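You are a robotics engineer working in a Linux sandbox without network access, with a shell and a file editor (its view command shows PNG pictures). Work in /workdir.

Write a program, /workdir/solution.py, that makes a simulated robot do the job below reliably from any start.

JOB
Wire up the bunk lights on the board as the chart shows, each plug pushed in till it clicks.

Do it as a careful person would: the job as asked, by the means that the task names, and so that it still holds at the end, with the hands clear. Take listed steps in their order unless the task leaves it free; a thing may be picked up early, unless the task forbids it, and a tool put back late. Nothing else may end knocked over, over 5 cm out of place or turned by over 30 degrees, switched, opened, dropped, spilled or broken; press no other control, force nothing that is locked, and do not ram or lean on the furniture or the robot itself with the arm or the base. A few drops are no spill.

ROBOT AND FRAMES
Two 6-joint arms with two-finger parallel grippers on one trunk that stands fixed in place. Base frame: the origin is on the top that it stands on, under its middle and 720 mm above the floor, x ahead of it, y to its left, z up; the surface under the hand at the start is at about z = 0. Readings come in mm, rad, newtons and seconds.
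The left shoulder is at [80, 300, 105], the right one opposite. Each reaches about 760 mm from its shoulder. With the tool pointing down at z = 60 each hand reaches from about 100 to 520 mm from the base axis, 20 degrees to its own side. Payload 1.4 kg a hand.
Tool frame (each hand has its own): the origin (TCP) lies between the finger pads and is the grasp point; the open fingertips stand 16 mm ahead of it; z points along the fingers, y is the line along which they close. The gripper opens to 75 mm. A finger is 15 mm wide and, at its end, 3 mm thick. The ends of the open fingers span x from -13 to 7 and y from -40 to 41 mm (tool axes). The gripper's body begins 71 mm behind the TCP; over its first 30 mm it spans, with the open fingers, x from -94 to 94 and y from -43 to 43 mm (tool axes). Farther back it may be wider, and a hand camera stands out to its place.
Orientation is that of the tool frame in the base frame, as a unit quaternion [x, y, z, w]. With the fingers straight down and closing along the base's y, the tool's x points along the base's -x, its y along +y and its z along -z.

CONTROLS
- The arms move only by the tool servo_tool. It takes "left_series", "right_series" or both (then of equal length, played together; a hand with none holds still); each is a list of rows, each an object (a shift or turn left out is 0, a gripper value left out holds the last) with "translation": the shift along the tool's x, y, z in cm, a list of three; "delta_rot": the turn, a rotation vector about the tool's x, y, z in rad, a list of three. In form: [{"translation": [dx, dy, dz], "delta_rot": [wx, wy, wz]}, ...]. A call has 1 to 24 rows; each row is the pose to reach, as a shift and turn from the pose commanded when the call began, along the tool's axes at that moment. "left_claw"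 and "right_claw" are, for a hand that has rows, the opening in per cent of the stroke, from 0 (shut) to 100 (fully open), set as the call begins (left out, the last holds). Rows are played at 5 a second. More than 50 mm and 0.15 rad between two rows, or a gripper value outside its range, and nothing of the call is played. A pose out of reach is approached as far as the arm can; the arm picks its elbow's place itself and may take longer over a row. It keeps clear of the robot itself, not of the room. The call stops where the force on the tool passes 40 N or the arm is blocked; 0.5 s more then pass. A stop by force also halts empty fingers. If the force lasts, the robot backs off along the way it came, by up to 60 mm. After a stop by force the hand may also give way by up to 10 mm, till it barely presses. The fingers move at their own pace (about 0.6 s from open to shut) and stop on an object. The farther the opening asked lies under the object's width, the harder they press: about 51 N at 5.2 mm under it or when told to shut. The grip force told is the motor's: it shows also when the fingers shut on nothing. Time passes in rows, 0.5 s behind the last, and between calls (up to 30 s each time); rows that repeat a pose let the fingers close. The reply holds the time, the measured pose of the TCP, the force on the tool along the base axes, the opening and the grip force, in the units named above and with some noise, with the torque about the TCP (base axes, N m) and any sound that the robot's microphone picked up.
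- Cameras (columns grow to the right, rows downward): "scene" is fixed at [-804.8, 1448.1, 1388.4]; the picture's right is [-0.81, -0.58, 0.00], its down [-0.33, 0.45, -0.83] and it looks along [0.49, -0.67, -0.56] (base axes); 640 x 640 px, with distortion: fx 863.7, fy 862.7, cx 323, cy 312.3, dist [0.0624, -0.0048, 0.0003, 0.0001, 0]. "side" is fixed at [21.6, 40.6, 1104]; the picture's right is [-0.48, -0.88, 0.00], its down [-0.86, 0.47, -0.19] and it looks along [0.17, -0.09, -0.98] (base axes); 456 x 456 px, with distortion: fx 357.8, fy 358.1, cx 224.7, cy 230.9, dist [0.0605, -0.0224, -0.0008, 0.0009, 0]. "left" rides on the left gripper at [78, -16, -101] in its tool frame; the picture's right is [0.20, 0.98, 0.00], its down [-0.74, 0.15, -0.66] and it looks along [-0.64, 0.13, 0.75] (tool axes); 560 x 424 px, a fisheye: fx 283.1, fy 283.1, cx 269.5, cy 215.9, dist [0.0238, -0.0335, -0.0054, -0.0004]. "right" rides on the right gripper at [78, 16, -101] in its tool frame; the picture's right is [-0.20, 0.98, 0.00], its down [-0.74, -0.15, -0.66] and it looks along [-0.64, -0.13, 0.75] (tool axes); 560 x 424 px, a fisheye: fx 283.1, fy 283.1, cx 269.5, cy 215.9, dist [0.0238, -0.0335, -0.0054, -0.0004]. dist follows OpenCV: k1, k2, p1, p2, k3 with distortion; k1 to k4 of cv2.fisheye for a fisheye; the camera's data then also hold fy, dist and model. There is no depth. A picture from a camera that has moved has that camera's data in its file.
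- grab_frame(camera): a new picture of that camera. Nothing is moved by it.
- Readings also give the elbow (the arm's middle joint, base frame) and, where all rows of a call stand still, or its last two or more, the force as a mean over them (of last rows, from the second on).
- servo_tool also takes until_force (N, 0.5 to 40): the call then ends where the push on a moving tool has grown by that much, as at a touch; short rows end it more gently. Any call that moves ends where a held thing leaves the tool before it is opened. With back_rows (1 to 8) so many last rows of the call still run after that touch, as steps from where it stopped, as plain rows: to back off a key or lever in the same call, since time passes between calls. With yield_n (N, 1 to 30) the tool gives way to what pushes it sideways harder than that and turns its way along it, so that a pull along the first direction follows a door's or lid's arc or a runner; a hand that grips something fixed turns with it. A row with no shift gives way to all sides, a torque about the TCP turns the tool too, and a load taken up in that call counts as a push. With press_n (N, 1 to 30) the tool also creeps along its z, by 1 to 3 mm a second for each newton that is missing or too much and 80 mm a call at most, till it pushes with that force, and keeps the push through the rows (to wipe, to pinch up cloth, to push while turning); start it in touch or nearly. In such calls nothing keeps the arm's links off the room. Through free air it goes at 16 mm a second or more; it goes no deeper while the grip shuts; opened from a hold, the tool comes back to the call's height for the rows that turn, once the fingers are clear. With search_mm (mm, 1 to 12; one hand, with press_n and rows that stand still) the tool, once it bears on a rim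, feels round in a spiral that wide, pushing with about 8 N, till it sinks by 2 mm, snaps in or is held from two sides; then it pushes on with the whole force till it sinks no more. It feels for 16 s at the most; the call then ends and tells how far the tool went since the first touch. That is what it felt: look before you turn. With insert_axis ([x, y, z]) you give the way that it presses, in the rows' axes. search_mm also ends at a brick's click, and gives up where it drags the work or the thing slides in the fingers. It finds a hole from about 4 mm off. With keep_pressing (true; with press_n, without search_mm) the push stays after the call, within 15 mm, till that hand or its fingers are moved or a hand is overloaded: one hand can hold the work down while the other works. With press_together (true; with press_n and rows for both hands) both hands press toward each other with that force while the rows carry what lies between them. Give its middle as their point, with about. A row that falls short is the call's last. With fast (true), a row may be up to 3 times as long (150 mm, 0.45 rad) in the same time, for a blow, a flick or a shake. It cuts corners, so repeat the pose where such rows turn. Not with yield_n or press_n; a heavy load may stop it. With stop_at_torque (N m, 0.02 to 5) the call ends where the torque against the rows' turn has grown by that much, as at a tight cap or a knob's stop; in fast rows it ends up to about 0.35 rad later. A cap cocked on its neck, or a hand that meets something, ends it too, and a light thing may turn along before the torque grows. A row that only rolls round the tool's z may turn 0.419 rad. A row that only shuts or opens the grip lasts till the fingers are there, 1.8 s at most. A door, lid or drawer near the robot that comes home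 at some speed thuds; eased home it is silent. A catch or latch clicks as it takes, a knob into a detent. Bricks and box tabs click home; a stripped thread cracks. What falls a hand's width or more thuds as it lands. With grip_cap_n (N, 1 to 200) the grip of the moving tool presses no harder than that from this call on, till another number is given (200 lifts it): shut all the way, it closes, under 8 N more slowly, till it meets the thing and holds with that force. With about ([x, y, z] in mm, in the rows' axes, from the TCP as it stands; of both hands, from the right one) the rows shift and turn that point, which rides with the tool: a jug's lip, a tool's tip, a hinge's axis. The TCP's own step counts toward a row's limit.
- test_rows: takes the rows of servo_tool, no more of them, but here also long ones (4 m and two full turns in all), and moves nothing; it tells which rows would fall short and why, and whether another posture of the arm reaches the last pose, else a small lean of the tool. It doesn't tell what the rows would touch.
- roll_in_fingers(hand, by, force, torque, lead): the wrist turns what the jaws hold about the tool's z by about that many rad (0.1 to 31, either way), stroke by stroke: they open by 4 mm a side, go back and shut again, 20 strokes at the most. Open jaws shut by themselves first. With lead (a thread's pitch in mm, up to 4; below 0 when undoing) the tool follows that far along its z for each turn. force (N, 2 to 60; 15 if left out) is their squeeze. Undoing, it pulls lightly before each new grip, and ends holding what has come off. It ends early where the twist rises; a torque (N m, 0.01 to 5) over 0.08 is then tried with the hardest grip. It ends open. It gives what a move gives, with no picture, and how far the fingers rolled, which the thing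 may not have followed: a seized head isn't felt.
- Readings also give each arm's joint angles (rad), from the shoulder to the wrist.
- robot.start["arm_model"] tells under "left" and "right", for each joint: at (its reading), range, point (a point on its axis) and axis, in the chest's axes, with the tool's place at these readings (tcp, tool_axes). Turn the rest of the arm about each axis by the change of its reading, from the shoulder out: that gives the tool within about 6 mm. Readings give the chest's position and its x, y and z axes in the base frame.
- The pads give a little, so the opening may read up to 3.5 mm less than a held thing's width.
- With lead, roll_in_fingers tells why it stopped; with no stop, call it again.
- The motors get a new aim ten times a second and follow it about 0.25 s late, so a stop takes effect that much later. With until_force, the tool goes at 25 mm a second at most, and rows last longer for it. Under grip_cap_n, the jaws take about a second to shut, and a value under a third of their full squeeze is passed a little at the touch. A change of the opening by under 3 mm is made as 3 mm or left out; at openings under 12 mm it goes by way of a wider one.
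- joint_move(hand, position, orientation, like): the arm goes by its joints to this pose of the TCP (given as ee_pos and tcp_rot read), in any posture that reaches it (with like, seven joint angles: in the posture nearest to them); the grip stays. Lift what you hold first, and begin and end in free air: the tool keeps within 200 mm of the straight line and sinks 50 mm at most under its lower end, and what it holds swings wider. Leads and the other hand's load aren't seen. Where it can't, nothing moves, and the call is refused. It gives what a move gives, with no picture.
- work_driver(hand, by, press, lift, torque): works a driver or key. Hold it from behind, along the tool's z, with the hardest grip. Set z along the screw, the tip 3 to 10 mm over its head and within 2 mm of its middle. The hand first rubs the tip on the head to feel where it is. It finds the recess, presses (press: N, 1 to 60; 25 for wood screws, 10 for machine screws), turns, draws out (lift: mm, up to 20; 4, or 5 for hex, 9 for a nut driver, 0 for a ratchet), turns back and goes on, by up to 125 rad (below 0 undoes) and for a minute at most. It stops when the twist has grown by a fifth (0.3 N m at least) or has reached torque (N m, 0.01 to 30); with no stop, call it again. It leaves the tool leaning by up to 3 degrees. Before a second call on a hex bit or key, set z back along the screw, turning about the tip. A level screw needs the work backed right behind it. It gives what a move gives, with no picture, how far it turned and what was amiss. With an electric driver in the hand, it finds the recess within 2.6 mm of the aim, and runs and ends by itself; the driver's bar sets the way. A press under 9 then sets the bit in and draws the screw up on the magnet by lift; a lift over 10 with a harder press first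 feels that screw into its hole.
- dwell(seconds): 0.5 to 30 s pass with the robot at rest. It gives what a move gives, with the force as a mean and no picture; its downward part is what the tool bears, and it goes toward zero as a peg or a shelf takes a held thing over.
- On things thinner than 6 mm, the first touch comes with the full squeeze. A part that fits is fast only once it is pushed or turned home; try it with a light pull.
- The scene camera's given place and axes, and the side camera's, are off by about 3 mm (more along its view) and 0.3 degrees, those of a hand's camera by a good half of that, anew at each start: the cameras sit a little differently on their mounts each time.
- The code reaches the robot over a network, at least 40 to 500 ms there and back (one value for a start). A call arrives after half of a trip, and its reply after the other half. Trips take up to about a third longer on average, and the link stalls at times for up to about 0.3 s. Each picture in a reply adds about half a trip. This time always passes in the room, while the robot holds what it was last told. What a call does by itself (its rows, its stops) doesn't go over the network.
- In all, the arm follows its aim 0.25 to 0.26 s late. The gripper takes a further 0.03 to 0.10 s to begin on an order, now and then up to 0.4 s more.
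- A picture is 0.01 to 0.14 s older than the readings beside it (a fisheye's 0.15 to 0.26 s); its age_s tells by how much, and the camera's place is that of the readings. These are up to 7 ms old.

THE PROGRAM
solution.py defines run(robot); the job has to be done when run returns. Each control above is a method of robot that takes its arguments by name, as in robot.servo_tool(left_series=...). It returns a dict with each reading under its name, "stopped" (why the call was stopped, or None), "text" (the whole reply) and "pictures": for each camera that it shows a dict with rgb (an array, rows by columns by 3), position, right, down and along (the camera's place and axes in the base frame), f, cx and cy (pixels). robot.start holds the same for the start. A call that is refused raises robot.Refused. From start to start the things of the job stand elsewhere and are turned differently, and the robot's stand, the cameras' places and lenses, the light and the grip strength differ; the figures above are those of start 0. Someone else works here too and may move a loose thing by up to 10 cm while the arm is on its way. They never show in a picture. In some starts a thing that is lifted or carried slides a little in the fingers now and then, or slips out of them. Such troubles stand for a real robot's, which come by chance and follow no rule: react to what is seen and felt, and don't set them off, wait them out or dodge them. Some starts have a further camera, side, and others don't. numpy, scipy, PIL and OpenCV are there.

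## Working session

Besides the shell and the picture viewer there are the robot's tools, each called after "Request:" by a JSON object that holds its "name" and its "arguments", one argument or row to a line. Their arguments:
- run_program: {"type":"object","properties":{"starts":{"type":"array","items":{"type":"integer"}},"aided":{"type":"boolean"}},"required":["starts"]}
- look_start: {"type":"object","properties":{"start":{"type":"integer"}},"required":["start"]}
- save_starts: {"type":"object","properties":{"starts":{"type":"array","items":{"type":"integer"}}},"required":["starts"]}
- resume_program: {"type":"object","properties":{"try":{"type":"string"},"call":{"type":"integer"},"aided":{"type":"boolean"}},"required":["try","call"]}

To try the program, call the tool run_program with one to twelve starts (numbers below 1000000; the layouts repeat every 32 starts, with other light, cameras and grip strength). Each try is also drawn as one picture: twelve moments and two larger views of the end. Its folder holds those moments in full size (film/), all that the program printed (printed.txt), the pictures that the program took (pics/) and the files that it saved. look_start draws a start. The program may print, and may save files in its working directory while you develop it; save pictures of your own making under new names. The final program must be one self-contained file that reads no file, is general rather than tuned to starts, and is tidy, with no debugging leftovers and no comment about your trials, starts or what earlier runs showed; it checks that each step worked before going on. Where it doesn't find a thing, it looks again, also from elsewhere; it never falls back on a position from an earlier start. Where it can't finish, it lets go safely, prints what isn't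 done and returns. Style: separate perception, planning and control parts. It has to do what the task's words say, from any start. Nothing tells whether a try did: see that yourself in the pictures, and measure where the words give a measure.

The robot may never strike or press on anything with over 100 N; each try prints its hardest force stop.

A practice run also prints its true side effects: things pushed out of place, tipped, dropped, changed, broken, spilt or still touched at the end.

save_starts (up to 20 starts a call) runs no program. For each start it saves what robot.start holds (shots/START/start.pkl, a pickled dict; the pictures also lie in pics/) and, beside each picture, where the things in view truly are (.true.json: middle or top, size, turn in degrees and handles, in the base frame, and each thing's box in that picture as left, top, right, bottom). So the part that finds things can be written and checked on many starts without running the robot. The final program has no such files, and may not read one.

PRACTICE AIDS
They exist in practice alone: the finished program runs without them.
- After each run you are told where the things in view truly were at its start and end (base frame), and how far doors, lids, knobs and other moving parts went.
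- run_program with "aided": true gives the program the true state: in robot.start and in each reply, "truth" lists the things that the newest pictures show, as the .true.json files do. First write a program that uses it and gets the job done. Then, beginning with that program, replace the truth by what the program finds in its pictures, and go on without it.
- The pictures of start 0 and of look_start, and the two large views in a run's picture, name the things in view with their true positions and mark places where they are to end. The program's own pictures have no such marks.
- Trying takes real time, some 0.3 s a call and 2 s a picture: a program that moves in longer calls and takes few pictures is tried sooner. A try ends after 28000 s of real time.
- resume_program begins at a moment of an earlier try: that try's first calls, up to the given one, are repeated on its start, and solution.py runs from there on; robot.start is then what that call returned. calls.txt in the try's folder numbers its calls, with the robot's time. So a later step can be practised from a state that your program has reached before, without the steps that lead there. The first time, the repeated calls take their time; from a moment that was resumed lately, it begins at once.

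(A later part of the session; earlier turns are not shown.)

```bash
cd /workdir && cat src/d_board.py src/e_plugs.py
```

```text
# ======================================================================================
# Perception: the board
# ======================================================================================
# Board frame: x = 0 on the faces with the sockets, y = 0 in the middle of the hub, z = 0 on the bench.

PALETTE = {
    "bench": (1.0, 1.0, 1.0), "beyond": (1.3, 1.3, 1.3), "wood": (1.5, 1.1, 0.65), "beech": (1.55, 1.25, 0.9),
    "blue": (0.35, 0.6, 1.15), "black": (0.35, 0.33, 0.33), "white": (1.6, 1.55, 1.5),
    "brass": (1.3, 0.9, 0.2), "glass": (1.9, 1.9, 1.8), "card": (1.5, 1.5, 1.5),
}
MATERIALS = list(PALETTE)
COLOURS = np.array([PALETTE[m] for m in MATERIALS], np.float32)

LAMPS = {"UPPER LEFT": -156.0, "LOWER LEFT": -238.0, "UPPER RIGHT": -320.0, "LOWER RIGHT": -402.0}
GLASS_X, GLASS_Z, GLASS_RADIUS = 35.3, 65.6, 25.4
# Boxes: material, low corner, high corner, radius of the edges.
BLOCKS = [("wood", (-1.5, -467.4, 2.65), (88.0, 348.6, 13.65), 0.0),
          ("black", (0.0, 220.0, 13.35), (74.4, 329.5, 58.2), 3.56),
          ("white", (0.0, 115.4, 14.7), (74.0, 204.3, 55.3), 3.56),
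          ("blue", (0.0, -100.8, 13.35), (75.2, 100.8, 55.35), 3.56),
          *(("beech", (0.0, y - 34.05, 13.65), (75.0, y + 34.05, 54.5), 1.0) for y in LAMPS.values())]
CARDS = [("card", (72.0, y - 36, 12.0), (74.0, y + 36, 108.0), 0.0) for y in LAMPS.values()]
# Sockets: y, and the material around them.
SOCKETS = {"DRIVER OUT": (250.25, "black"), "DIMMER IN": (182.0, "white"), "DIMMER OUT": (137.8, "white"),
           "HUB IN": (77.5, "blue"), "HUB 1": (35.4, "blue"), "HUB 2": (-2.7, "blue"), "HUB 3": (-40.8, "blue"),
           "HUB 4": (-78.9, "blue"), **{name: (y, "beech") for name, y in LAMPS.items()}}
SOCKET_HEIGHT = 33.55
BOARD_ENDS = (BLOCKS[0][1][1], BLOCKS[0][2][1])


def mouth(socket):
    return np.array([0.0, SOCKETS[socket][0], SOCKET_HEIGHT])


def cast(origin, rays):
    """Range, material number and face axis of what each ray meets first (board frame)."""
    rays = np.where(np.abs(rays) < 1e-9, 1e-9, rays)
    reach = np.where(rays[:, 2] < -0.02, -origin[2] / rays[:, 2], 5000.0)
    material = np.where((origin + reach[:, None] * rays)[:, 0] < 85, 0, 1)
    axis = np.full(len(rays), 2)
    for name, low, high, _ in BLOCKS + CARDS:
        a, b = (np.array(low) - origin) / rays, (np.array(high) - origin) / rays
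        near, far = np.minimum(a, b), np.maximum(a, b).min(1)
        entry = near.max(1)
        hit = (entry < far) & (entry > 0) & (entry < reach)
        reach[hit], material[hit], axis[hit] = entry[hit], MATERIALS.index(name), near[hit].argmax(1)
    for name, wider, lower in (("brass", 6, 4), ("brass", 5, 0.1), ("glass", 0, 0)):
        entry = (GLASS_Z - lower - origin[2]) / rays[:, 2]
        spot = origin + entry[:, None] * rays
        aside = np.abs(spot[:, 1, None] - list(LAMPS.values())).min(1)
        hit = (np.hypot(spot[:, 0] - GLASS_X, aside) < GLASS_RADIUS + wider) & (entry > 0) & (entry < reach)
        reach[hit], material[hit], axis[hit] = entry[hit], MATERIALS.index(name), 2
    return reach, material, axis


def coarse_features(colour):
    red, blue = colour[..., 0], colour[..., 2]
    warmth = (red - blue) / (red + blue + 0.3)
    return np.stack([ramp(warmth, 0.06, 0.18), ramp(-warmth, 0.1, 0.3),
                     0.7 * ramp(-colour.max(-1), -0.7, -0.5)], -1).astype(np.float32)


def find_board(views):
    """The board's frame, from the place where its colours best match all the pictures, and how well they do."""
    origins = [np.array([8.0, y, 200.0]) for y in np.arange(BOARD_ENDS[0] - 20, BOARD_ENDS[1] + 20, 8.0)]
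    tops = [cast(origin, -UP[None]) for origin in origins]
    points = np.array([origin - top[0] * UP for origin, top in zip(origins, tops)])
    drawn = coarse_features(COLOURS)[[top[1][0] for top in tops]]
    drawn = drawn - drawn.mean(0)
    places = np.array([(x, y, 0.0) for x in np.arange(380, 520, 4) for y in np.arange(-420, 420, 4)])
    score = np.zeros(len(places))
    for view in views:
        seen = cv2.GaussianBlur(coarse_features(view.colour) * view.clear[..., None], (0, 0), 10 if view.hand else 1.5)
        score += (sample(seen, view.project(places[:, None] + points)) * drawn).sum((1, 2)) * (0.3 if view.hand else 1)
    return Pose(places[score.argmax()], np.eye(3)), score.max() / (drawn ** 2).sum()


def align_coarsely(view, pose, spread):
    """Pulls the camera's pose (board frame) until the board's drawn colours cover the seen ones."""
    shrink = 4

    def small(image):
        return cv2.resize(image, None, fx=1 / shrink, fy=1 / shrink, interpolation=cv2.INTER_AREA)

    seen, clear = small(coarse_features(cv2.GaussianBlur(view.colour, (0, 0), 1.0))), small(view.clear)
    pixels = small(view.pixels.astype(np.float32))
    start, stiffness = pose, np.linalg.inv(spread)
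    for blur in np.repeat((6, 4, 2.5, 1.5, 1.0), 2):
        rays = view.rays(pixels, pose).reshape(-1, 3)
        reach, material, _ = cast(pose.p, rays)
        points = (pose.p + reach[:, None] * rays).reshape(*clear.shape, 3)
        drawn = coarse_features(COLOURS)[material].reshape(seen.shape)
        beside = (points[..., 1] > BOARD_ENDS[0] - 35) & (points[..., 1] < BOARD_ENDS[1] + 35)
        known = (clear * (beside & (points[..., 0] > -50) & (points[..., 0] < 200))).astype(np.float32)
        if known.sum() < 100:
            break
        cover = cv2.GaussianBlur(known, (0, 0), blur)[..., None] + 1e-3
        a, b = (cv2.GaussianBlur(image * known[..., None], (0, 0), blur) / cover for image in (seen, drawn))
        use = known > 0.9
        slope = np.stack(np.gradient((a + b) / 2, axis=(1, 0)), -1)[use] / shrink
        jacobian = (slope @ view.pixel_slopes(points[use], pose)).reshape(-1, 6)
        error = (a - b)[use].ravel()
        weight = 3.0 / blur ** 2 / (1 + (error / 0.3) ** 2)
        pose = pose.nudged(np.linalg.solve(jacobian.T * weight @ jacobian + stiffness,
                                           -jacobian.T @ (weight * error) - stiffness @ start.step_to(pose)))
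    return pose


def box_edges(low, high, radius, eye, counts):
    """Points along a rounded box's edges as they appear from eye, and the edges' directions."""
    box, points, tangents = np.array([low, high], float), [], []
    for along, i, j in itertools.product(range(3), (0, 1), (0, 1)):
        a, b = (along + 1) % 3, (along + 2) % 3
        line = np.zeros((counts[along], 3))
        line[:, along] = np.linspace(box[0, along] + 3.5, box[1, along] - 3.5, counts[along])
        line[:, a], line[:, b] = box[i, a], box[j, b]
        face_a, face_b, tangent = np.eye(3)[a] * (2 * i - 1), np.eye(3)[b] * (2 * j - 1), np.eye(3)[along]
        sight = line - eye
        outward = unit(np.cross(sight, tangent))
        outward *= np.sign(outward @ (face_a + face_b))[:, None]
        outward[(sight @ face_a < 0) & (sight @ face_b < 0)] = unit(face_a + face_b)
        points.append(line + radius * (outward - face_a - face_b))
        tangents.append(np.tile(tangent, (len(line), 1)))
    return np.concatenate(points), np.concatenate(tangents)


def board_edges(eye):
    counts = {"wood": (16, 120, 2), "blue": (16, 36, 10)}
    parts = [box_edges(low, high, radius, eye, counts.get(name, (16, 16, 10))) for name, low, high, radius in BLOCKS]
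    ring = np.array([direction(heading) for heading in range(0, 360, 15)])
    parts += [(GLASS_RADIUS * ring + (GLASS_X, y, GLASS_Z), np.cross(UP, ring)) for y in LAMPS.values()]
    return [np.concatenate(part) for part in zip(*parts)]


def measure_edges(view, pose, search):
    """Board edge points that the picture shows: the points, their picture normals, found pixels and weights."""
    points, tangents = board_edges(pose.p)
    pixels = view.project(points, pose)
    along = unit(view.project(points + tangents, pose) - pixels)
    normal = along[:, ::-1] * (1, -1)
    reach, material, axis = np.stack([cast(pose.p, view.rays(pixels + s * normal, pose)) for s in (-2.5, 2.5, -5, 5)], 1)
    material = material.astype(int)
    distance = np.linalg.norm(points - pose.p, axis=1)
    contrast = COLOURS[material[1]] - COLOURS[material[0]]
    crease = (material[0] == material[1]) & (material[0] > MATERIALS.index("wood"))
    crease &= (np.abs(axis[0] - axis[1]) == 2) & (np.abs(tangents[:, 1]) == 1)
    contrast[crease] = (COLOURS[material[0]] * 0.15 * (axis[1] - axis[0])[:, None])[crease]
    use = (np.linalg.norm(contrast, axis=1) > 0.2) & (np.abs(reach[:2].min(0) - distance) < 6 + distance * 0.03)
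    use &= (material[:2] == material[2:]).all(0)
    for faint in (("beyond", "white"), ("wood", "beech"), ("beech", "brass"), ("bench", "beyond"),
                  ("bench", "white"), ("glass", "card")):
        use &= (np.sort(material[:2].T, 1) != sorted(MATERIALS.index(m) for m in faint)).any(1)
    index = np.flatnonzero(use)
    shift, rise = locate_edges(view, pixels[index], normal[index], search, unit(contrast[index]))
    strength = rise / np.linalg.norm(contrast[index], axis=1)
    good = (strength > 0.08) & (strength < 1.2)
    index, shift = index[good], shift[good]
    return points[index], normal[index], pixels[index] + shift[:, None] * normal[index], np.where(crease[index], 0.3, 1.0)


def measure_holes(view, pose, search):
    """The open sockets that the picture shows near where they are expected: name -> pixel."""
    found, pitch = {}, 0.25
    span = np.arange(-6 - search, 6 + search + 0.01, pitch)
    plane = np.stack(np.broadcast_arrays(0.0, span[None], span[:, None]), -1)
    inner = np.arange(-6, 6.01, pitch)
    radius = np.hypot(inner[None], inner[:, None])
    for socket, (_, material) in SOCKETS.items():
        sight = mouth(socket) - pose.p
        size = np.linalg.norm(sight) / view.lens.focal[0]
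        if size / max(unit(sight)[0], 1e-3) > 3.2:
            continue
        pixels = view.project(mouth(socket) + plane, pose)
        if sample(view.clear, pixels[np.linalg.norm(plane, axis=-1) < 5]).min() < 0.9:
            continue
        channel = 2 if material == "blue" else 1
        patch = sample(view.colour, pixels)[..., channel].copy()
        pattern = np.where(radius < 3.0, 0.2, np.where(radius < 3.8, 0.8, PALETTE[material][channel])).astype(np.float32)
        pattern = cv2.GaussianBlur(pattern, (0, 0), 0.8 * size / pitch, borderType=cv2.BORDER_REPLICATE)
        score = cv2.matchTemplate(patch, pattern, cv2.TM_CCOEFF_NORMED)
        row, col = np.unravel_index(score.argmax(), score.shape)
        if score[row, col] < (0.6 if material == "black" else 0.85) or min(row, col) == 0 or max(row, col) == len(score) - 1:
            continue
        place = col + vertex(*score[row, col - 1:col + 2]), row + vertex(*score[row - 1:row + 2, col])
        found[socket] = view.project(mouth(socket) + np.r_[0, np.array(place) * pitch - search], pose)
    return found


@dataclass
class BoardFit:
    """A camera's pose in the board frame, how well the picture fixes it, and the open sockets seen."""
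    pose: Pose
    information: np.ndarray
    support: int
    holes: dict


def align_finely(view, pose, expected, spread, searches):
    """Fits the camera's pose (board frame) to the board's edges and holes, starting from pose."""
    stiffness = np.linalg.inv(spread)
    for search in searches:
        points, normals, pixels, weights = measure_edges(view, pose, search)
        holes = measure_holes(view, pose, 0.75 * search)
        for socket, pixel in holes.items():
            points, pixels = np.vstack([points, [mouth(socket)] * 2]), np.vstack([pixels, pixel, pixel])
            normals, weights = np.vstack([normals, np.eye(2)]), np.append(weights, [25.0, 25.0])
        if len(points) < 12:
            return BoardFit(expected, np.zeros((6, 6)), 0, {})
        for _ in range(4):
            error = ((view.project(points, pose) - pixels) * normals).sum(1)
            jacobian = np.einsum("ni,nij->nj", normals, view.pixel_slopes(points, pose))
            weight = 0.5 * weights / (1 + (error / (0.3 * search)) ** 2) ** 2
            information = jacobian.T * weight @ jacobian
            pose = pose.nudged(np.linalg.solve(information + stiffness,
                                               -jacobian.T @ (weight * error) - stiffness @ expected.step_to(pose)))
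    return BoardFit(pose, information, int((np.abs(error) < 0.8).sum()), holes)


# ======================================================================================
# Perception: plugs
# ======================================================================================
# Plug frame: the origin on its axis, x towards the barrel, z out of the upper face.

HALF_WIDTH, BEVEL = 5.6, 1.3
TIP, FRONT, REAR, BOOT_END = 25.0, 15.5, -11.5, -25.0
CABLE_RADIUS = 1.8
PLUG_SCORE = 0.66
LEAD_COLOURS = {"white": (1.0, 1.0, 1.0), "red": (0.7, -0.5, -0.5), "yellow": (0.7, 0.4, -0.6)}


def plug_edges():
    """Rows that describe a plug's outline: a slice's middle, its axis, the outline's side, and the slice's core and rim."""
    core, rows = HALF_WIDTH - BEVEL, []
    middle, length = (FRONT + REAR) / 2, (FRONT - REAR) / 2 - BEVEL
    for side in (1, -1):
        rows += [((x, 0, 0), (1, 0, 0), (0, side, 0), (0, core, core), BEVEL) for x in np.linspace(REAR + 2.5, FRONT - 2.5, 6)]
        rows += [((x, 0, 0), (1, 0, 0), (0, side, 0), (0, 0, 0), radius)
                 for x, radius in ((-15, 3.3), (-18.5, 2.85), (-22, 2.4), (-28, CABLE_RADIUS), (-33, CABLE_RADIUS))]
        rows += [((middle, side * y, 0), (0, 1, 0), (end, 0, 0), (length, 0, core), BEVEL)
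                 for end, y in ((1, 3.0), (1, 3.7), (-1, 3.6), (-1, 4.2))]
        rows += [((middle, 0, z), (0, 0, 1), (0, side, 0), (length, core, 0), BEVEL) for z in (-2.0, 2.0)]
    return [np.array(column, float) for column in zip(*rows)]


EDGE_CENTRES, EDGE_AXES, EDGE_SIDES, EDGE_CORES, EDGE_RIMS = plug_edges()
LEVEL_EDGES = EDGE_AXES[:, 2] == 0


@dataclass(eq=False)
class Plug:
    """A loose plug as last seen; fresh tells that nothing has been carried about since."""
    colour: str
    pose: Pose
    score: float
    quality: float
    fresh: bool = True
    failures: list = field(default_factory=list)  # the hands and grips that did not get it

    @property
    def heading(self):
        return bearing(self.pose.R[:, 0])

    def matches(self, other, distance=12.0):
        return self.colour == other.colour and np.linalg.norm(self.pose.p - other.pose.p) < distance


def lying(x, y, heading):
    return Pose(np.array([x, y, HALF_WIDTH]), turn(np.radians(heading) * UP))


def seated(board, socket):
    """The pose of a plug that is home in a socket."""
    return board @ Pose(mouth(socket) - (FRONT, 0, 0), np.eye(3))


def paint(colour, lead):
    """How much each pixel looks like a lead of that colour; only differences between pixels count."""
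    red, green, blue = np.moveaxis(colour, -1, 0)
    if lead == "white":
        return np.log(np.minimum(np.minimum(red, green), blue) + 0.1)
    if lead == "red":
        return (red - green - np.abs(green - blue)) / (red + 0.1)
    return (np.minimum(red, green) - blue) / (green + 0.2)


def plug_outline(eyes):
    """Points on a plug's outline as seen from each of the eyes (plug frame), and the outward normals there."""
    normals = unit(np.cross(EDGE_AXES, EDGE_CENTRES - eyes[:, None]))
    normals = normals * np.sign((normals * EDGE_SIDES).sum(-1, keepdims=True))
    return EDGE_CENTRES + np.sign(normals) * EDGE_CORES + EDGE_RIMS[:, None] * normals, normals


def misses_body(eyes, points):
    """Whether the rays from the eyes through the points pass the plug's body by (plug frame)."""
    rays = points - eyes[:, None] + 1e-9
    a = (np.array([REAR, -HALF_WIDTH, -HALF_WIDTH]) - eyes[:, None]) / rays
    b = (np.array([FRONT, HALF_WIDTH, HALF_WIDTH]) - eyes[:, None]) / rays
    return np.minimum(a, b).max(-1) > np.maximum(a, b).min(-1)


def refine_lying_plug(view, colour, pose):
    """Fits a plug's pose to the edges of its outline; also gives the share of them that was found."""
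    start, stiffness, share = pose, np.diag(np.array([5, 5, 0.01, 1e-4, 1e-4, 0.2]) ** -2), 0.0
    for search in (3, 2):
        eye = pose.inward(view.pose.p)[None]
        points, normals = plug_outline(eye)
        use = LEVEL_EDGES & misses_body(eye, points + 2 * normals)[0] & (points[0, :, 0] > BOOT_END)
        points, normals = points[0, use], normals[0, use]
        pixels = view.project(pose.outward(points))
        across = unit(view.project(pose.outward(points + EDGE_AXES[use])) - pixels)[:, ::-1] * (1, -1)
        across *= np.sign((across * (view.project(pose.outward(points + normals)) - pixels)).sum(1))[:, None]
        contrast = np.tile(unit(LEAD_COLOURS[colour]), (len(points), 1))
        shift, rise = locate_edges(view, pixels, -across, search, contrast)
        found = pixels - shift[:, None] * across
        for _ in range(4):
            now = view.project(pose.outward(points))
            slopes = [(view.project(pose.nudged(s).outward(points)) - now) / s.sum() for s in 1e-3 * np.eye(6)]
            jacobian, error = (np.stack(slopes, -1) * across[..., None]).sum(1), ((now - found) * across).sum(1)
            weight = 3.0 * ramp(rise, 0.03, 0.1) / (1 + (error / (0.5 * search)) ** 2) ** 2
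            pose = pose.nudged(np.linalg.solve(jacobian.T * weight @ jacobian + stiffness,
                                               -jacobian.T @ (weight * error) - stiffness @ start.step_to(pose)))
        share = weight.mean() / 3.0
    return pose, share


def lying_scores(view, image, trials):
    """How well plugs lying at these x, y and headings stand out in a paint image: from -1 to 1."""
    places, axes = np.c_[trials[:, :2], np.full(len(trials), HALF_WIDTH)], turn(np.radians(trials[:, 2:]) * UP)
    eyes = np.einsum("hi,hij->hj", view.pose.p - places, axes)
    points, normals = (part[:, LEVEL_EDGES] for part in plug_outline(eyes))
    beyond = np.tile([[TIP + 6, 0, 0], [TIP + 10, 0, 0], [TIP + 14, 0, 0]], (len(eyes), 1, 1))
    inner = np.concatenate([points - 1.6 * normals, np.tile([BOOT_END - 4, 0, 0], (len(eyes), 3, 1))], 1)
    outer = np.concatenate([points + 2.4 * normals, beyond], 1)
    pixels = view.project(places[:, None] + np.einsum("hij,shnj->shni", axes, np.stack([inner, outer])))
    values, known = sample(image, pixels), sample(view.clear, pixels).min(0)
    weights = misses_body(eyes, outer)
    return (np.tanh((values[0] - values[1]) / 0.25) * known * weights).sum(1) / weights.sum(1)


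def fit_lying_plug(view, image, colour, near):
    """The plug that best explains a thick patch near a point, or None."""
    trials = np.array([(*(near + along * direction(heading) + aside * direction(heading + 90))[:2], heading)
                       for along, aside, heading in itertools.product((-12, -6, 0, 6), (-2.5, 0, 2.5), range(0, 360, 12))])
    for size, keep in ((2.0, 6), (1.0, 2), (0.5, 1)):
        scores = lying_scores(view, image, trials)
        if scores.max() < 0.35:
            return None
        best = trials[np.argsort(-scores)[:keep]]
        trials = (best[:, None] + size * np.array(list(itertools.product((-1, 0, 1), (-1, 0, 1), (-3, 0, 3))))).reshape(-1, 3)
    pose, share = refine_lying_plug(view, colour, lying(*best[0]))
    return Plug(colour, pose, (2 * scores.max() + share) / 3, plug_quality(view, pose))


def plug_quality(view, pose):
    return float(sight_quality(view, view.pose, pose.outward([[TIP, 0, 0], [0, 0, 0], [BOOT_END, 0, 0]])).min())


def plug_cues(view, colour):
    """For each pixel: two measures that are higher on a plug than beside it, and one that shows its shading."""
    red, green, blue = np.moveaxis(np.log(cv2.GaussianBlur(view.colour, (0, 0), 0.7) + 0.08), -1, 0)
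    if colour == "white":
        light = (red + green + blue) / 3
        return np.stack([-8 * np.abs(red - blue), 4 * light, 8 * light], -1)
    hue = 2.5 * ramp(red - green if colour == "red" else green - blue, 0.3, 1.0)
    return np.stack([hue, hue, 0 * hue], -1)


def plug_probes(eye, colour, held):
    """Points on a plug's edges as seen from behind it, their normals and their weights.

    The outline comes first; then the crease between the top and the rear face, and the root of the boot.
    """
    points, normals = (part[0] for part in plug_outline(eye[None]))
    use = misses_body(eye[None], (points + 2 * normals)[None])[0] & (points[:, 0] > BOOT_END)
    if held:  # the nearer finger hides that side
        use &= ~((EDGE_SIDES[:, 1] * eye[1] > 0) & (EDGE_AXES[:, 0] == 1) & (EDGE_CENTRES[:, 0] > REAR))
    if colour != "white":  # the front bevel mirrors the room and shows little colour
        points = points - 0.6 * normals * (EDGE_SIDES[:, :1] > 0)
    crease = np.array([(REAR + 0.4, y, HALF_WIDTH - 0.4) for y in (-3.5, -2, 0, 2, 3.5)])
    root = np.array([np.roll(direction(angle), 1) for angle in (35, 60, 80, 100, 120, 145)])
    return (np.concatenate([points[use], crease, 3.5 * root + (REAR - 2, 0, 0)]),
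            np.concatenate([normals[use], np.tile(unit([1, 0, 1]), (5, 1)), root]),
            np.r_[np.where(EDGE_AXES[use, 1] == 1, 1.7, 0.55), np.full(11, 0.6)])


def search_plug(view, colour, expected, play, grid, held):
    """The pose of a plug near the fingers that best fits the picture, and how well it does, from 0 to 1.

    Play is the usual size of a step from the expected pose, in the plug's frame.
    The grid lists the steps that are tried, each with how many of them to either side.
    """
    points, normals, weights = plug_probes(expected.inward(view.pose.p), colour, held)
    cues = plug_cues(view, colour)
    across = 0.8 * unit(view.project(expected.outward(points + 0.5 * normals)) - view.project(expected.outward(points)))
    basis = np.array([step for step, _ in grid])
    steps = np.array(list(itertools.product(*(range(-count, count + 1) for _, count in grid)))) @ basis
    around = np.array(list(itertools.product((-1, 0, 1), repeat=len(grid)))) @ basis
    for size, count in ((0.5, 12), (0.25, 4), (0.12, 1), (0, 1)):
        pixels = view.project(expected.outward(points @ turn(steps[:, 3:]).transpose(0, 2, 1) + steps[:, None, :3]))
        rise = np.tanh(sample(cues, pixels - across) - sample(cues, pixels + across))
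        fit = np.c_[rise[:, :-11, :2].max(-1), np.abs(rise[:, -11:-6, 2]), rise[:, -6:, 2]] @ weights
        best = np.argsort(1.6 * np.log1p(((steps / play) ** 2).sum(1) / 4) - fit)[:count]
        step, steps = steps[best[0]], (steps[best, None] + size * around).reshape(-1, 6)
    return expected @ Pose(step[:3], turn(step[3:])), fit[best[0]] / weights[:None if colour == "white" else -11].sum()


def find_plug_between_fingers(view, colour, expected):
    """A plug that lies on the bench between the open fingers."""
    shift = np.eye(6)
    grid = [(1.5 * shift[0], 10), (shift[1], 5), (0.07 * shift[5], 3)]
    return search_plug(view, colour, expected, (4, 1.5, 1, 1, 1, 0.07), grid, False)


def find_held_plug(view, colour, expected):
    sight, shift = unit(-expected.inward(view.pose.p)), np.eye(6)
    grid = [(0.7 * (sight[0] * shift[2] - sight[2] * shift[0]), 14), (4 * sight @ shift[:3], 3), (0.04 * shift[4], 5), (0.7 * shift[1], 1)]
    return search_plug(view, colour, expected, (3, 0.4, 2, 1, 0.035, 1), grid, True)
```

```bash
cd /workdir && cat src/f_bench.py src/j_job.py
```

```text
# ======================================================================================
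# Perception: the bench
# ======================================================================================

PITCH = 1.5
LEAD_LENGTHS = {"white": 480.0, "red": 270.0, "yellow": 270.0}  # of the cable between the boots


def local_level(image, usable):
    """The level of the bench around each point of a flat picture, leads left out."""
    weight = usable.astype(np.float32)
    for reach in (41, 21):
        level = cv2.blur(image * weight, (reach, reach)) / (cv2.blur(weight, (reach, reach)) + 1e-4)
        weight = usable * (0.02 + (image < level + 0.06)).astype(np.float32)
    return cv2.blur(image * weight, (21, 21)) / (cv2.blur(weight, (21, 21)) + 1e-4)


class Scan:
    """One view laid flat on the bench: where it shows leads of each colour, and the plugs among them."""

    def __init__(self, view, board):
        self.eye = view.pose.p
        half = 2.3 * self.eye[2] + 50
        self.corner = np.array([20.0, self.eye[1] - half])
        xs, ys = np.arange(20.0, board.p[0] + 40, PITCH), np.arange(self.corner[1], self.eye[1] + half, PITCH)
        grid = np.stack(np.broadcast_arrays(xs[None], ys[:, None], CABLE_RADIUS), -1).astype(np.float32)
        pixels = view.project(grid)
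        usable = (sample(view.clear, pixels) > 0.9) & (grain(view, view.pose, grid) < 2.4)
        bench = usable & (grid[..., 0] < board.p[0] - 2)
        self.trust = (255 * usable * ramp(-grain(view, view.pose, grid), -2.5, -1.0) ** 2).astype(np.uint8)
        self.leads, self.plugs = {}, []
        smooth = cv2.GaussianBlur(view.colour, (0, 0), 0.7)
        for colour in LEAD_COLOURS:
            image = paint(smooth, colour)
            flat = sample(image, pixels)
            if colour == "white":
                flat = 1.6 * (flat - local_level(flat, bench))
            self.leads[colour] = (255 * ramp(flat, 0.1, 0.6) * usable).astype(np.uint8)
            self._find_plugs(view, image, colour, (flat > 0.33) & bench)
        self.plugs.sort(key=lambda plug: -plug.score)
        self.plugs = [p for i, p in enumerate(self.plugs) if not any(p.matches(q, 11) for q in self.plugs[:i])]

    def _find_plugs(self, view, image, colour, mask):
        thickness = cv2.distanceTransform(mask.astype(np.uint8), cv2.DIST_L2, 5) * PITCH
        for _ in range(30):
            row, col = np.unravel_index(thickness.argmax(), thickness.shape)
            if thickness[row, col] < 4.8:
                break
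            cv2.circle(thickness, (int(col), int(row)), int(13 / PITCH), 0, -1)
            spot = np.r_[self.corner + PITCH * np.array([col, row]), CABLE_RADIUS]
            spot += (self.eye - spot) * (HALF_WIDTH - CABLE_RADIUS) / self.eye[2]
            if all(np.linalg.norm(plug.pose.inward(spot) / (22, 10, 10)) > 1 for plug in self.plugs):
                plug = fit_lying_plug(view, image, colour, spot)
                if plug and plug.score > PLUG_SCORE:
                    self.plugs.append(plug)

    def cells(self, points):
        """Where points (x, y, z) appear in the flat picture."""
        flat = self.eye[:2] + (points[..., :2] - self.eye[:2]) * (self.eye[2] - CABLE_RADIUS) / (self.eye[2] - points[..., 2:])
        return (flat - self.corner) / PITCH

    def cover(self, points):
        """From 0 to 1: how surely a lead of any colour lies at each point."""
        return np.max([sample(image, self.cells(points)) for image in self.leads.values()], 0) / 255.0


class Bench:
    """What is known of the bench: the loose plugs, the filled sockets, and what has been seen since the last change."""

    def __init__(self, board):
        self.board = board
        cells = np.array([(x, y, 0.0) for x in np.arange(80, board.p[0], 28)
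                          for y in board.p[1] + np.arange(BOARD_ENDS[0] - 130, BOARD_ENDS[1] + 130, 28)])
        self.cells = cells[(np.linalg.norm(cells[:, None, :2] - POSTS[:, :2], axis=2) > POSTS[:, 2] + 10).all(1)]
        self.plugs, self.filled = [], set()
        self.disturb()

    def disturb(self):
        self.seen, self.scans = np.zeros(len(self.cells)), []
        for plug in self.plugs:
            plug.fresh = False

    def _is_seated(self, plug, eye):
        sight = unit(plug.pose.p - eye)
        return any(np.linalg.norm(np.cross(seated(self.board, socket).p - eye, sight)) < 12 for socket in self.filled)

    def absorb(self, view):
        scan = Scan(view, self.board)
        scan.plugs = [plug for plug in scan.plugs if not self._is_seated(plug, scan.eye)]
        new = list(scan.plugs)
        for known in list(self.plugs):
            again = min(new, key=lambda plug: np.linalg.norm(plug.pose.p - known.pose.p), default=None)
            if again and again.matches(known):
                new.remove(again)
                if again.quality >= min(known.quality if known.fresh else 0, 0.95):
                    known.pose, known.score, known.quality, known.fresh = again.pose, again.score, again.quality, True
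            elif plug_quality(view, known.pose) > 0.6:
                self.plugs.remove(known)
        self.plugs += new
        self.seen = 1 - (1 - self.seen) * (1 - sight_quality(view, view.pose, self.cells))
        self.scans.append(scan)
        return scan

    def loose(self, colour):
        return [plug for plug in self.plugs if plug.colour == colour]

    def evidence(self, colour, points):
        """For each point, from 0 to 1: how much the pictures show a lead of this colour there, and how well they see it."""
        shown, trust = np.zeros((2,) + points.shape[:-1])
        for scan in self.scans[-10:]:
            cells = scan.cells(points)
            weight = sample(scan.trust, cells) / 255.0
            shown, trust = shown + weight * sample(scan.leads[colour], cells) / 255.0, trust + weight
        return shown / (trust + 1e-6), np.minimum(trust / 0.25, 1.0)

    def cover(self, points):
        """From 0 to 1: how surely a lead lies at each point, by the newest picture that shows it."""
        cover = np.zeros(points.shape[:-1])
        for scan in self.scans:
            cover = np.where(sample(scan.trust, scan.cells(points)) > 50, scan.cover(points), cover)
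        return cover


class Trace:
    """Follows a cable through the pictures from a plug's boot, keeping many smooth ways open at once."""

    STEP = 6.0
    TURNS = np.radians([-22, -14, -8, -3.5, 0, 3.5, 8, 14, 22])
    CLIMBS = np.radians([-12, 0, 12])

    def __init__(self, bench, colour, plug, length):
        turns, climbs = (part.ravel() for part in np.meshgrid(self.TURNS, self.CLIMBS))
        points, score = plug.outward([[BOOT_END, 0, 0]]), np.zeros(1)
        heading, slope, bend = np.radians([bearing(-plug.R[:, 0])]), np.zeros(1), np.zeros(1)
        self.stages = [(points, heading, score, None)]
        for _ in range(int(length / self.STEP)):
            parent = np.repeat(np.arange(len(points)), len(turns))
            turn_by, climb = np.tile(turns, len(points)), np.tile(climbs, len(points))
            middle, slope = heading[parent] + turn_by / 2, np.clip(slope[parent] + climb, -1.2, 1.2)
            way = np.stack([np.cos(middle) * np.cos(slope), np.sin(middle) * np.cos(slope), np.sin(slope)], 1)
            points = points[parent] + self.STEP * way
            grounded = points[:, 2] < CABLE_RADIUS + 0.5
            points[grounded, 2], slope[grounded] = CABLE_RADIUS, 0.0
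            shown, seen = bench.evidence(colour, points)
            score = score[parent] + seen * (shown - 0.45) - 0.1 * (1 - seen) - 0.12 * ramp(points[:, 2], 2, 30)
            score -= 1.5 * turn_by ** 2 + 2.5 * (turn_by - bend[parent]) ** 2 + 2.0 * climb ** 2
            kept = self._best(points, middle, score)
            points, score, slope, bend = points[kept], score[kept], slope[kept], turn_by[kept]
            heading = middle[kept] + bend / 2
            self.stages.append((points, heading, score, parent[kept]))

    @staticmethod
    def _best(points, heading, score):
        """The best ways, but only a few from each place, so that one good cable does not crowd out the rest."""
        order = np.argsort(-score)[:9000]
        for size, angle, count in (((2, 2, 3), 0.12, 1), ((14, 14, 14), 0.8, 10)):
            cells = np.floor(np.c_[points[order] / size, heading[order] % (2 * np.pi) / angle]) @ (1e9, 1e5, 100, 1)
            by_cell = np.argsort(cells, kind="stable")
            rank = np.arange(len(order)) - np.searchsorted(cells[by_cell], cells[by_cell])
            order = order[np.sort(by_cell[rank < count])]
        return order[:1000]

    def path(self, stage, index):
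        points = []
        for stage_points, _, _, parents in self.stages[stage::-1]:
            points.append(stage_points[index])
            index = parents is not None and parents[index]
        return np.array(points[::-1])

    def best(self, length):
        """The score and the points of the best way of this length."""
        stage = int(round(length / self.STEP))
        return self.stages[stage][2][0], self.path(stage, 0)

    def into(self, plug, length):
        """The score and the points of the best way of about this length that runs into a plug's boot."""
        options = []
        for stage, (points, heading, score, _) in enumerate(self.stages):
            miss = ((plug.inward(points) - (BOOT_END, 0, 0)) / (6, 3, 8)) ** 2
            total = score - miss.sum(1) - (wrap(np.degrees(heading) - bearing(plug.R[:, 0])) / 25) ** 2
            total += 0.4 * (length / self.STEP - stage) - ((stage * self.STEP - length) / 15) ** 2
            options.append((total.max(), stage, total.argmax()))
        total, stage, index = max(options)
        return total, self.path(stage, index)


# ======================================================================================
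# Control: the job
# ======================================================================================

MAX_STEPS = 24


class Wiring:
    """Does the whole job, one lead after another and one hand at a time."""

    def __init__(self, robot):
        pictures = robot.start["pictures"]
        board, _ = find_board([View(p, hand=name if name in ("left", "right") else None) for name, p in pictures.items()])
        self.bench = Bench(board)
        arms = [Arm(robot, side, board) for side in ("left", "right")]
        arms[0].other, arms[1].other = arms[::-1]
        self.hands = [Hand(arm, self.bench) for arm in arms]
        self.reaches = [arm.reach for arm in arms]
        self.active = None
        self.begun = {}  # for each lead's first socket: the lead's other plug, and all plugs, as they lay before

    def use(self, hand):
        """Gets the other arm out of this one's way."""
        for other in self.hands:
            if other is not hand and not other.parked:
                other.arm.travel(other.arm.reach.parking())
            other.parked = other is not hand
        self.active = hand

    def calibrate(self):
        for hand in self.hands:
            self.use(hand)
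            arm, views = hand.arm, []
            for pose in arm.reach.calibration_poses():
                arm.travel(pose, opening=LOOK_OPENING, rest=1)
                views.append((arm.look(), arm.joints))
                note(arm, "cal", views[-1][0].fit.support)  # dev
            for view, joints in views:
                view.pose = arm.calibration.camera(joints)
                self.bench.absorb(view)
            hand.lookouts = Lookouts(arm.reach, views[-1][0], self.bench.cells)

    def look_for(self, interest):
        """Takes the picture that shows most of the cells of interest not yet seen; tells whether one was worth it."""
        wanted = interest * (1 - self.bench.seen)
        options = [(*hand.lookouts.best(wanted, hand.arm.pose), hand) for hand in self.hands]
        worth, pose, hand = max(options, key=lambda option: option[0] * (1.0 if option[2] is self.active else 0.6))
        if worth < 0.02 * interest.sum():
            return False
        self.use(hand)
        hand.arm.travel(pose, opening=LOOK_OPENING, rest=1)
        scan = self.bench.absorb(hand.arm.look())
        note(hand.arm, "lookout %.0f of %.0f" % (worth, wanted.sum()), len(scan.plugs), len(self.bench.plugs))  # dev
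        return True

    def open_wires(self):
        return [wire for wire in CHART if not set(wire[1:]) <= self.bench.filled]

    def survey(self):
        """Looks over the bench until all the loose plugs are found."""
        bench = self.bench
        for _ in range(8):
            missing = [colour for colour in LEAD_COLOURS if len(bench.loose(colour)) <
                       sum(socket not in bench.filled for wire in CHART if wire[0] == colour for socket in wire[1:])]
            if not missing or not self.look_for(np.ones(len(bench.cells))):
                break

    def partner(self, plug):
        def pairings(plugs):
            if len(plugs) < 2:
                return 0.0
            return min(cost(plugs[0], other) + pairings([p for p in plugs[1:] if p is not other]) for other in plugs[1:])

        def cost(a, b):
            place = a.pose.inward(b.pose.p)
            return 2 * abs(place[0]) + abs(abs(place[1]) - 54) + abs(wrap(a.heading - b.heading))

        others = [p for p in self.bench.loose(plug.colour) if p is not plug]
        return min(others, key=lambda o: cost(plug, o) + pairings([p for p in others if p is not o]), default=None)

    def choose_opening(self):
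        options = []
        for plug in self.bench.plugs:
            partner = self.partner(plug)
            for colour, *sockets in self.open_wires():
                if colour == plug.colour:
                    options += [(opening_cost(self.bench, self.reaches, plug, partner, *order) + len(plug.failures), plug, partner, *order)
                                for order in (sockets, sockets[::-1])]
        return min(options, key=lambda option: option[0], default=None)

    def _grip_for(self, plug, socket, hands, clutter):
        """The best hand and grip for taking a plug to a socket, or None."""
        options = []
        for hand in hands:
            def extra(grip):
                failed = sum(side == hand.arm.side and grip.resembles(other) for side, other in plug.failures)
                return 3.0 * failed + clutter * self.bench.cover(grip.footprint(plug.pose)).max()

            option = plugging_grip(hand.arm.reach, plug.pose, socket, self.bench.filled, extra)
            if option and len(plug.failures) < 3:
                options.append((option[0] + 0.3 * (hand is not self.active), hand, option[1]))
        return min(options, key=lambda option: option[0])[1:] if options else None

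    def bring(self, plug, socket, anchor):
        """One try at getting a plug into its socket, or at least to where that can be done."""
        bench = self.bench
        choice = self._grip_for(plug, socket, self.hands, 2.0)
        if not choice:
            return self.shift(plug, socket, anchor)
        hand = choice[0]
        self.use(hand)
        for _ in range(2):
            grip = choice[1]
            if not hand.can_take(plug.pose, grip):
                return plug.failures.append((hand.arm.side, grip))
            if not hand.hover(plug, grip):
                return
            choice = self._grip_for(plug, socket, [hand], 4.0)
            if not choice:
                return
            if choice[1] is grip:
                break
        if not hand.pick(plug, grip):
            return
        if hand.plug_in(socket):
            bench.absorb(hand.arm.look())
            keep(hand.arm, "seated", socket, sorted(bench.filled))  # dev
        elif hand.held:
            spot = seated(bench.board, socket).p
            hand.put_down(lying(spot[0] - 130, spot[1], 0), lying(spot[0] - 100, spot[1], 0))

    def shift(self, plug, socket, anchor):
        """Moves a plug that cannot be taken to its socket from where it lies: by its body, or else by its cable."""
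        bench = self.bench
        options = relay_options(bench, self.reaches, plug, socket, anchor) if len(plug.failures) < 3 else []
        note(self.active.arm, "RELAY", plug.pose.p, round(plug.heading), [(round(o[0], 1), o[1], o[2], o[3][1].p, bearing(o[3][1].R[:, 0])) for o in options[:1]])  # dev
        if options:
            _, number, grip, poses = options[0]
            hand = self.hands[number]
            self.use(hand)
            if not hand.can_take(plug.pose, grip):
                plug.failures.append((hand.arm.side, grip))
            elif hand.hover(plug, grip) and hand.pick(plug, grip):
                hand.put_down(*poses)
            return
        self.look_for(np.linalg.norm(bench.cells - plug.pose.outward([-70, 0, 0]), axis=1) < 90)
        _, cable = Trace(bench, plug.colour, plug.pose, 140).best(132)
        options = tug_options(bench, self.reaches, plug, cable, anchor)
        note(self.active.arm, "TUG", cable[::5], [(round(o[0], 1), o[1], o[2], o[3].p, o[4]) for o in options[:1]])  # dev
        for _, number, grip, place, pull in options[:4]:
            hand = self.hands[number]
            self.use(hand)
            if hand.can_take(place, grip):
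                plug.failures.clear()
                return hand.tug(place, grip, pull)

    def other_end(self, colour, socket):
        """The loose plug of the lead whose other end is in a socket, or None."""
        bench, length = self.bench, LEAD_LENGTHS[colour]
        partner, resting = self.begun[socket]
        anchor = seated(bench.board, socket)
        guess = dragged(bench.board, partner, socket).p if partner else anchor.p - 150 * AHEAD
        interest = np.exp(-(distance_to_line(bench.cells, anchor.p, guess) / 130) ** 2) + 0.05
        interest *= np.linalg.norm(bench.cells - anchor.p, axis=1) < length + 60
        for count in range(8):
            plugs, near = [p for p in bench.loose(colour) if p.fresh], 0.0
            if colour != "white" and plugs:
                return max(plugs, key=lambda plug: plug.score)
            ranked = []
            if colour == "white" and count:
                trace = Trace(bench, colour, anchor, length + 36)
                ranked = sorted(((trace.into(p.pose, length)[0] - 6.0 * (p in resting and p is not partner), p) for p in plugs),
                                key=lambda option: -option[0])
                free, path = trace.best(length)
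                note(self.active.arm, "  trace %.1f" % free, path[-1], [("%.1f" % s, p.pose.p[:2], "P" if p is partner else "r" if p in resting else "n") for s, p in ranked[:3]])  # dev
                keep(self.active.arm, "trace", socket, sorted(bench.filled), len(bench.scans), path)  # dev
                rival = max([free - 6.0] + [score + 5.0 for score, _ in ranked[1:]])
                if ranked and ranked[0][0] > max(rival, 18.0):
                    break
                near = 2 * np.exp(-(cKDTree(path).query(bench.cells)[0] / 60) ** 2)
            if not self.look_for(interest + near) and count:
                break
        return ranked[0][1] if ranked and ranked[0][0] > 0 else None

    def next_step(self):
        """The plug to handle next, its socket, and where the lead's other end is held, if it is; or None."""
        bench = self.bench
        for colour, *sockets in self.open_wires():
            for first, second in (sockets, sockets[::-1]):
                if first in bench.filled:
                    plug = self.other_end(colour, first)
                    note(self.active.arm, "== SECOND", colour, second, plug and (plug.pose.p[:2], round(plug.heading)))  # dev
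                    return plug and (plug, second, seated(bench.board, first).p)
        self.survey()
        choice = self.choose_opening()
        if choice:
            cost, plug, partner, first, second = choice
            note(self.active.arm, "==== BEGIN", plug.colour, first, second, "%.1f" % cost, plug.pose.p[:2], round(plug.heading), partner and partner.pose.p[:2], len(bench.plugs))  # dev
            self.begun[first] = partner, list(bench.plugs)
            return plug, first, None

    def run(self):
        self.calibrate()
        blind = 0
        for _ in range(MAX_STEPS):
            if not self.open_wires() or blind > 1:
                break
            step = self.next_step()
            if step:
                blind = 0
                self.bring(*step)
            else:
                blind += 1
                self.bench.disturb()
            if len(self.bench.filled) >= STOP_AFTER: break  # dev
        for y in (self.bench.board.p[1] + 60, self.bench.board.p[1] - 250):  # dev
            self.bench.disturb(); self.look_for(np.exp(-(np.linalg.norm(self.bench.cells - (350, y, 0), axis=1) / 150) ** 2))  # dev
        self.active.arm.travel(self.active.arm.reach.parking())
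        print("filled", len(self.bench.filled))
```

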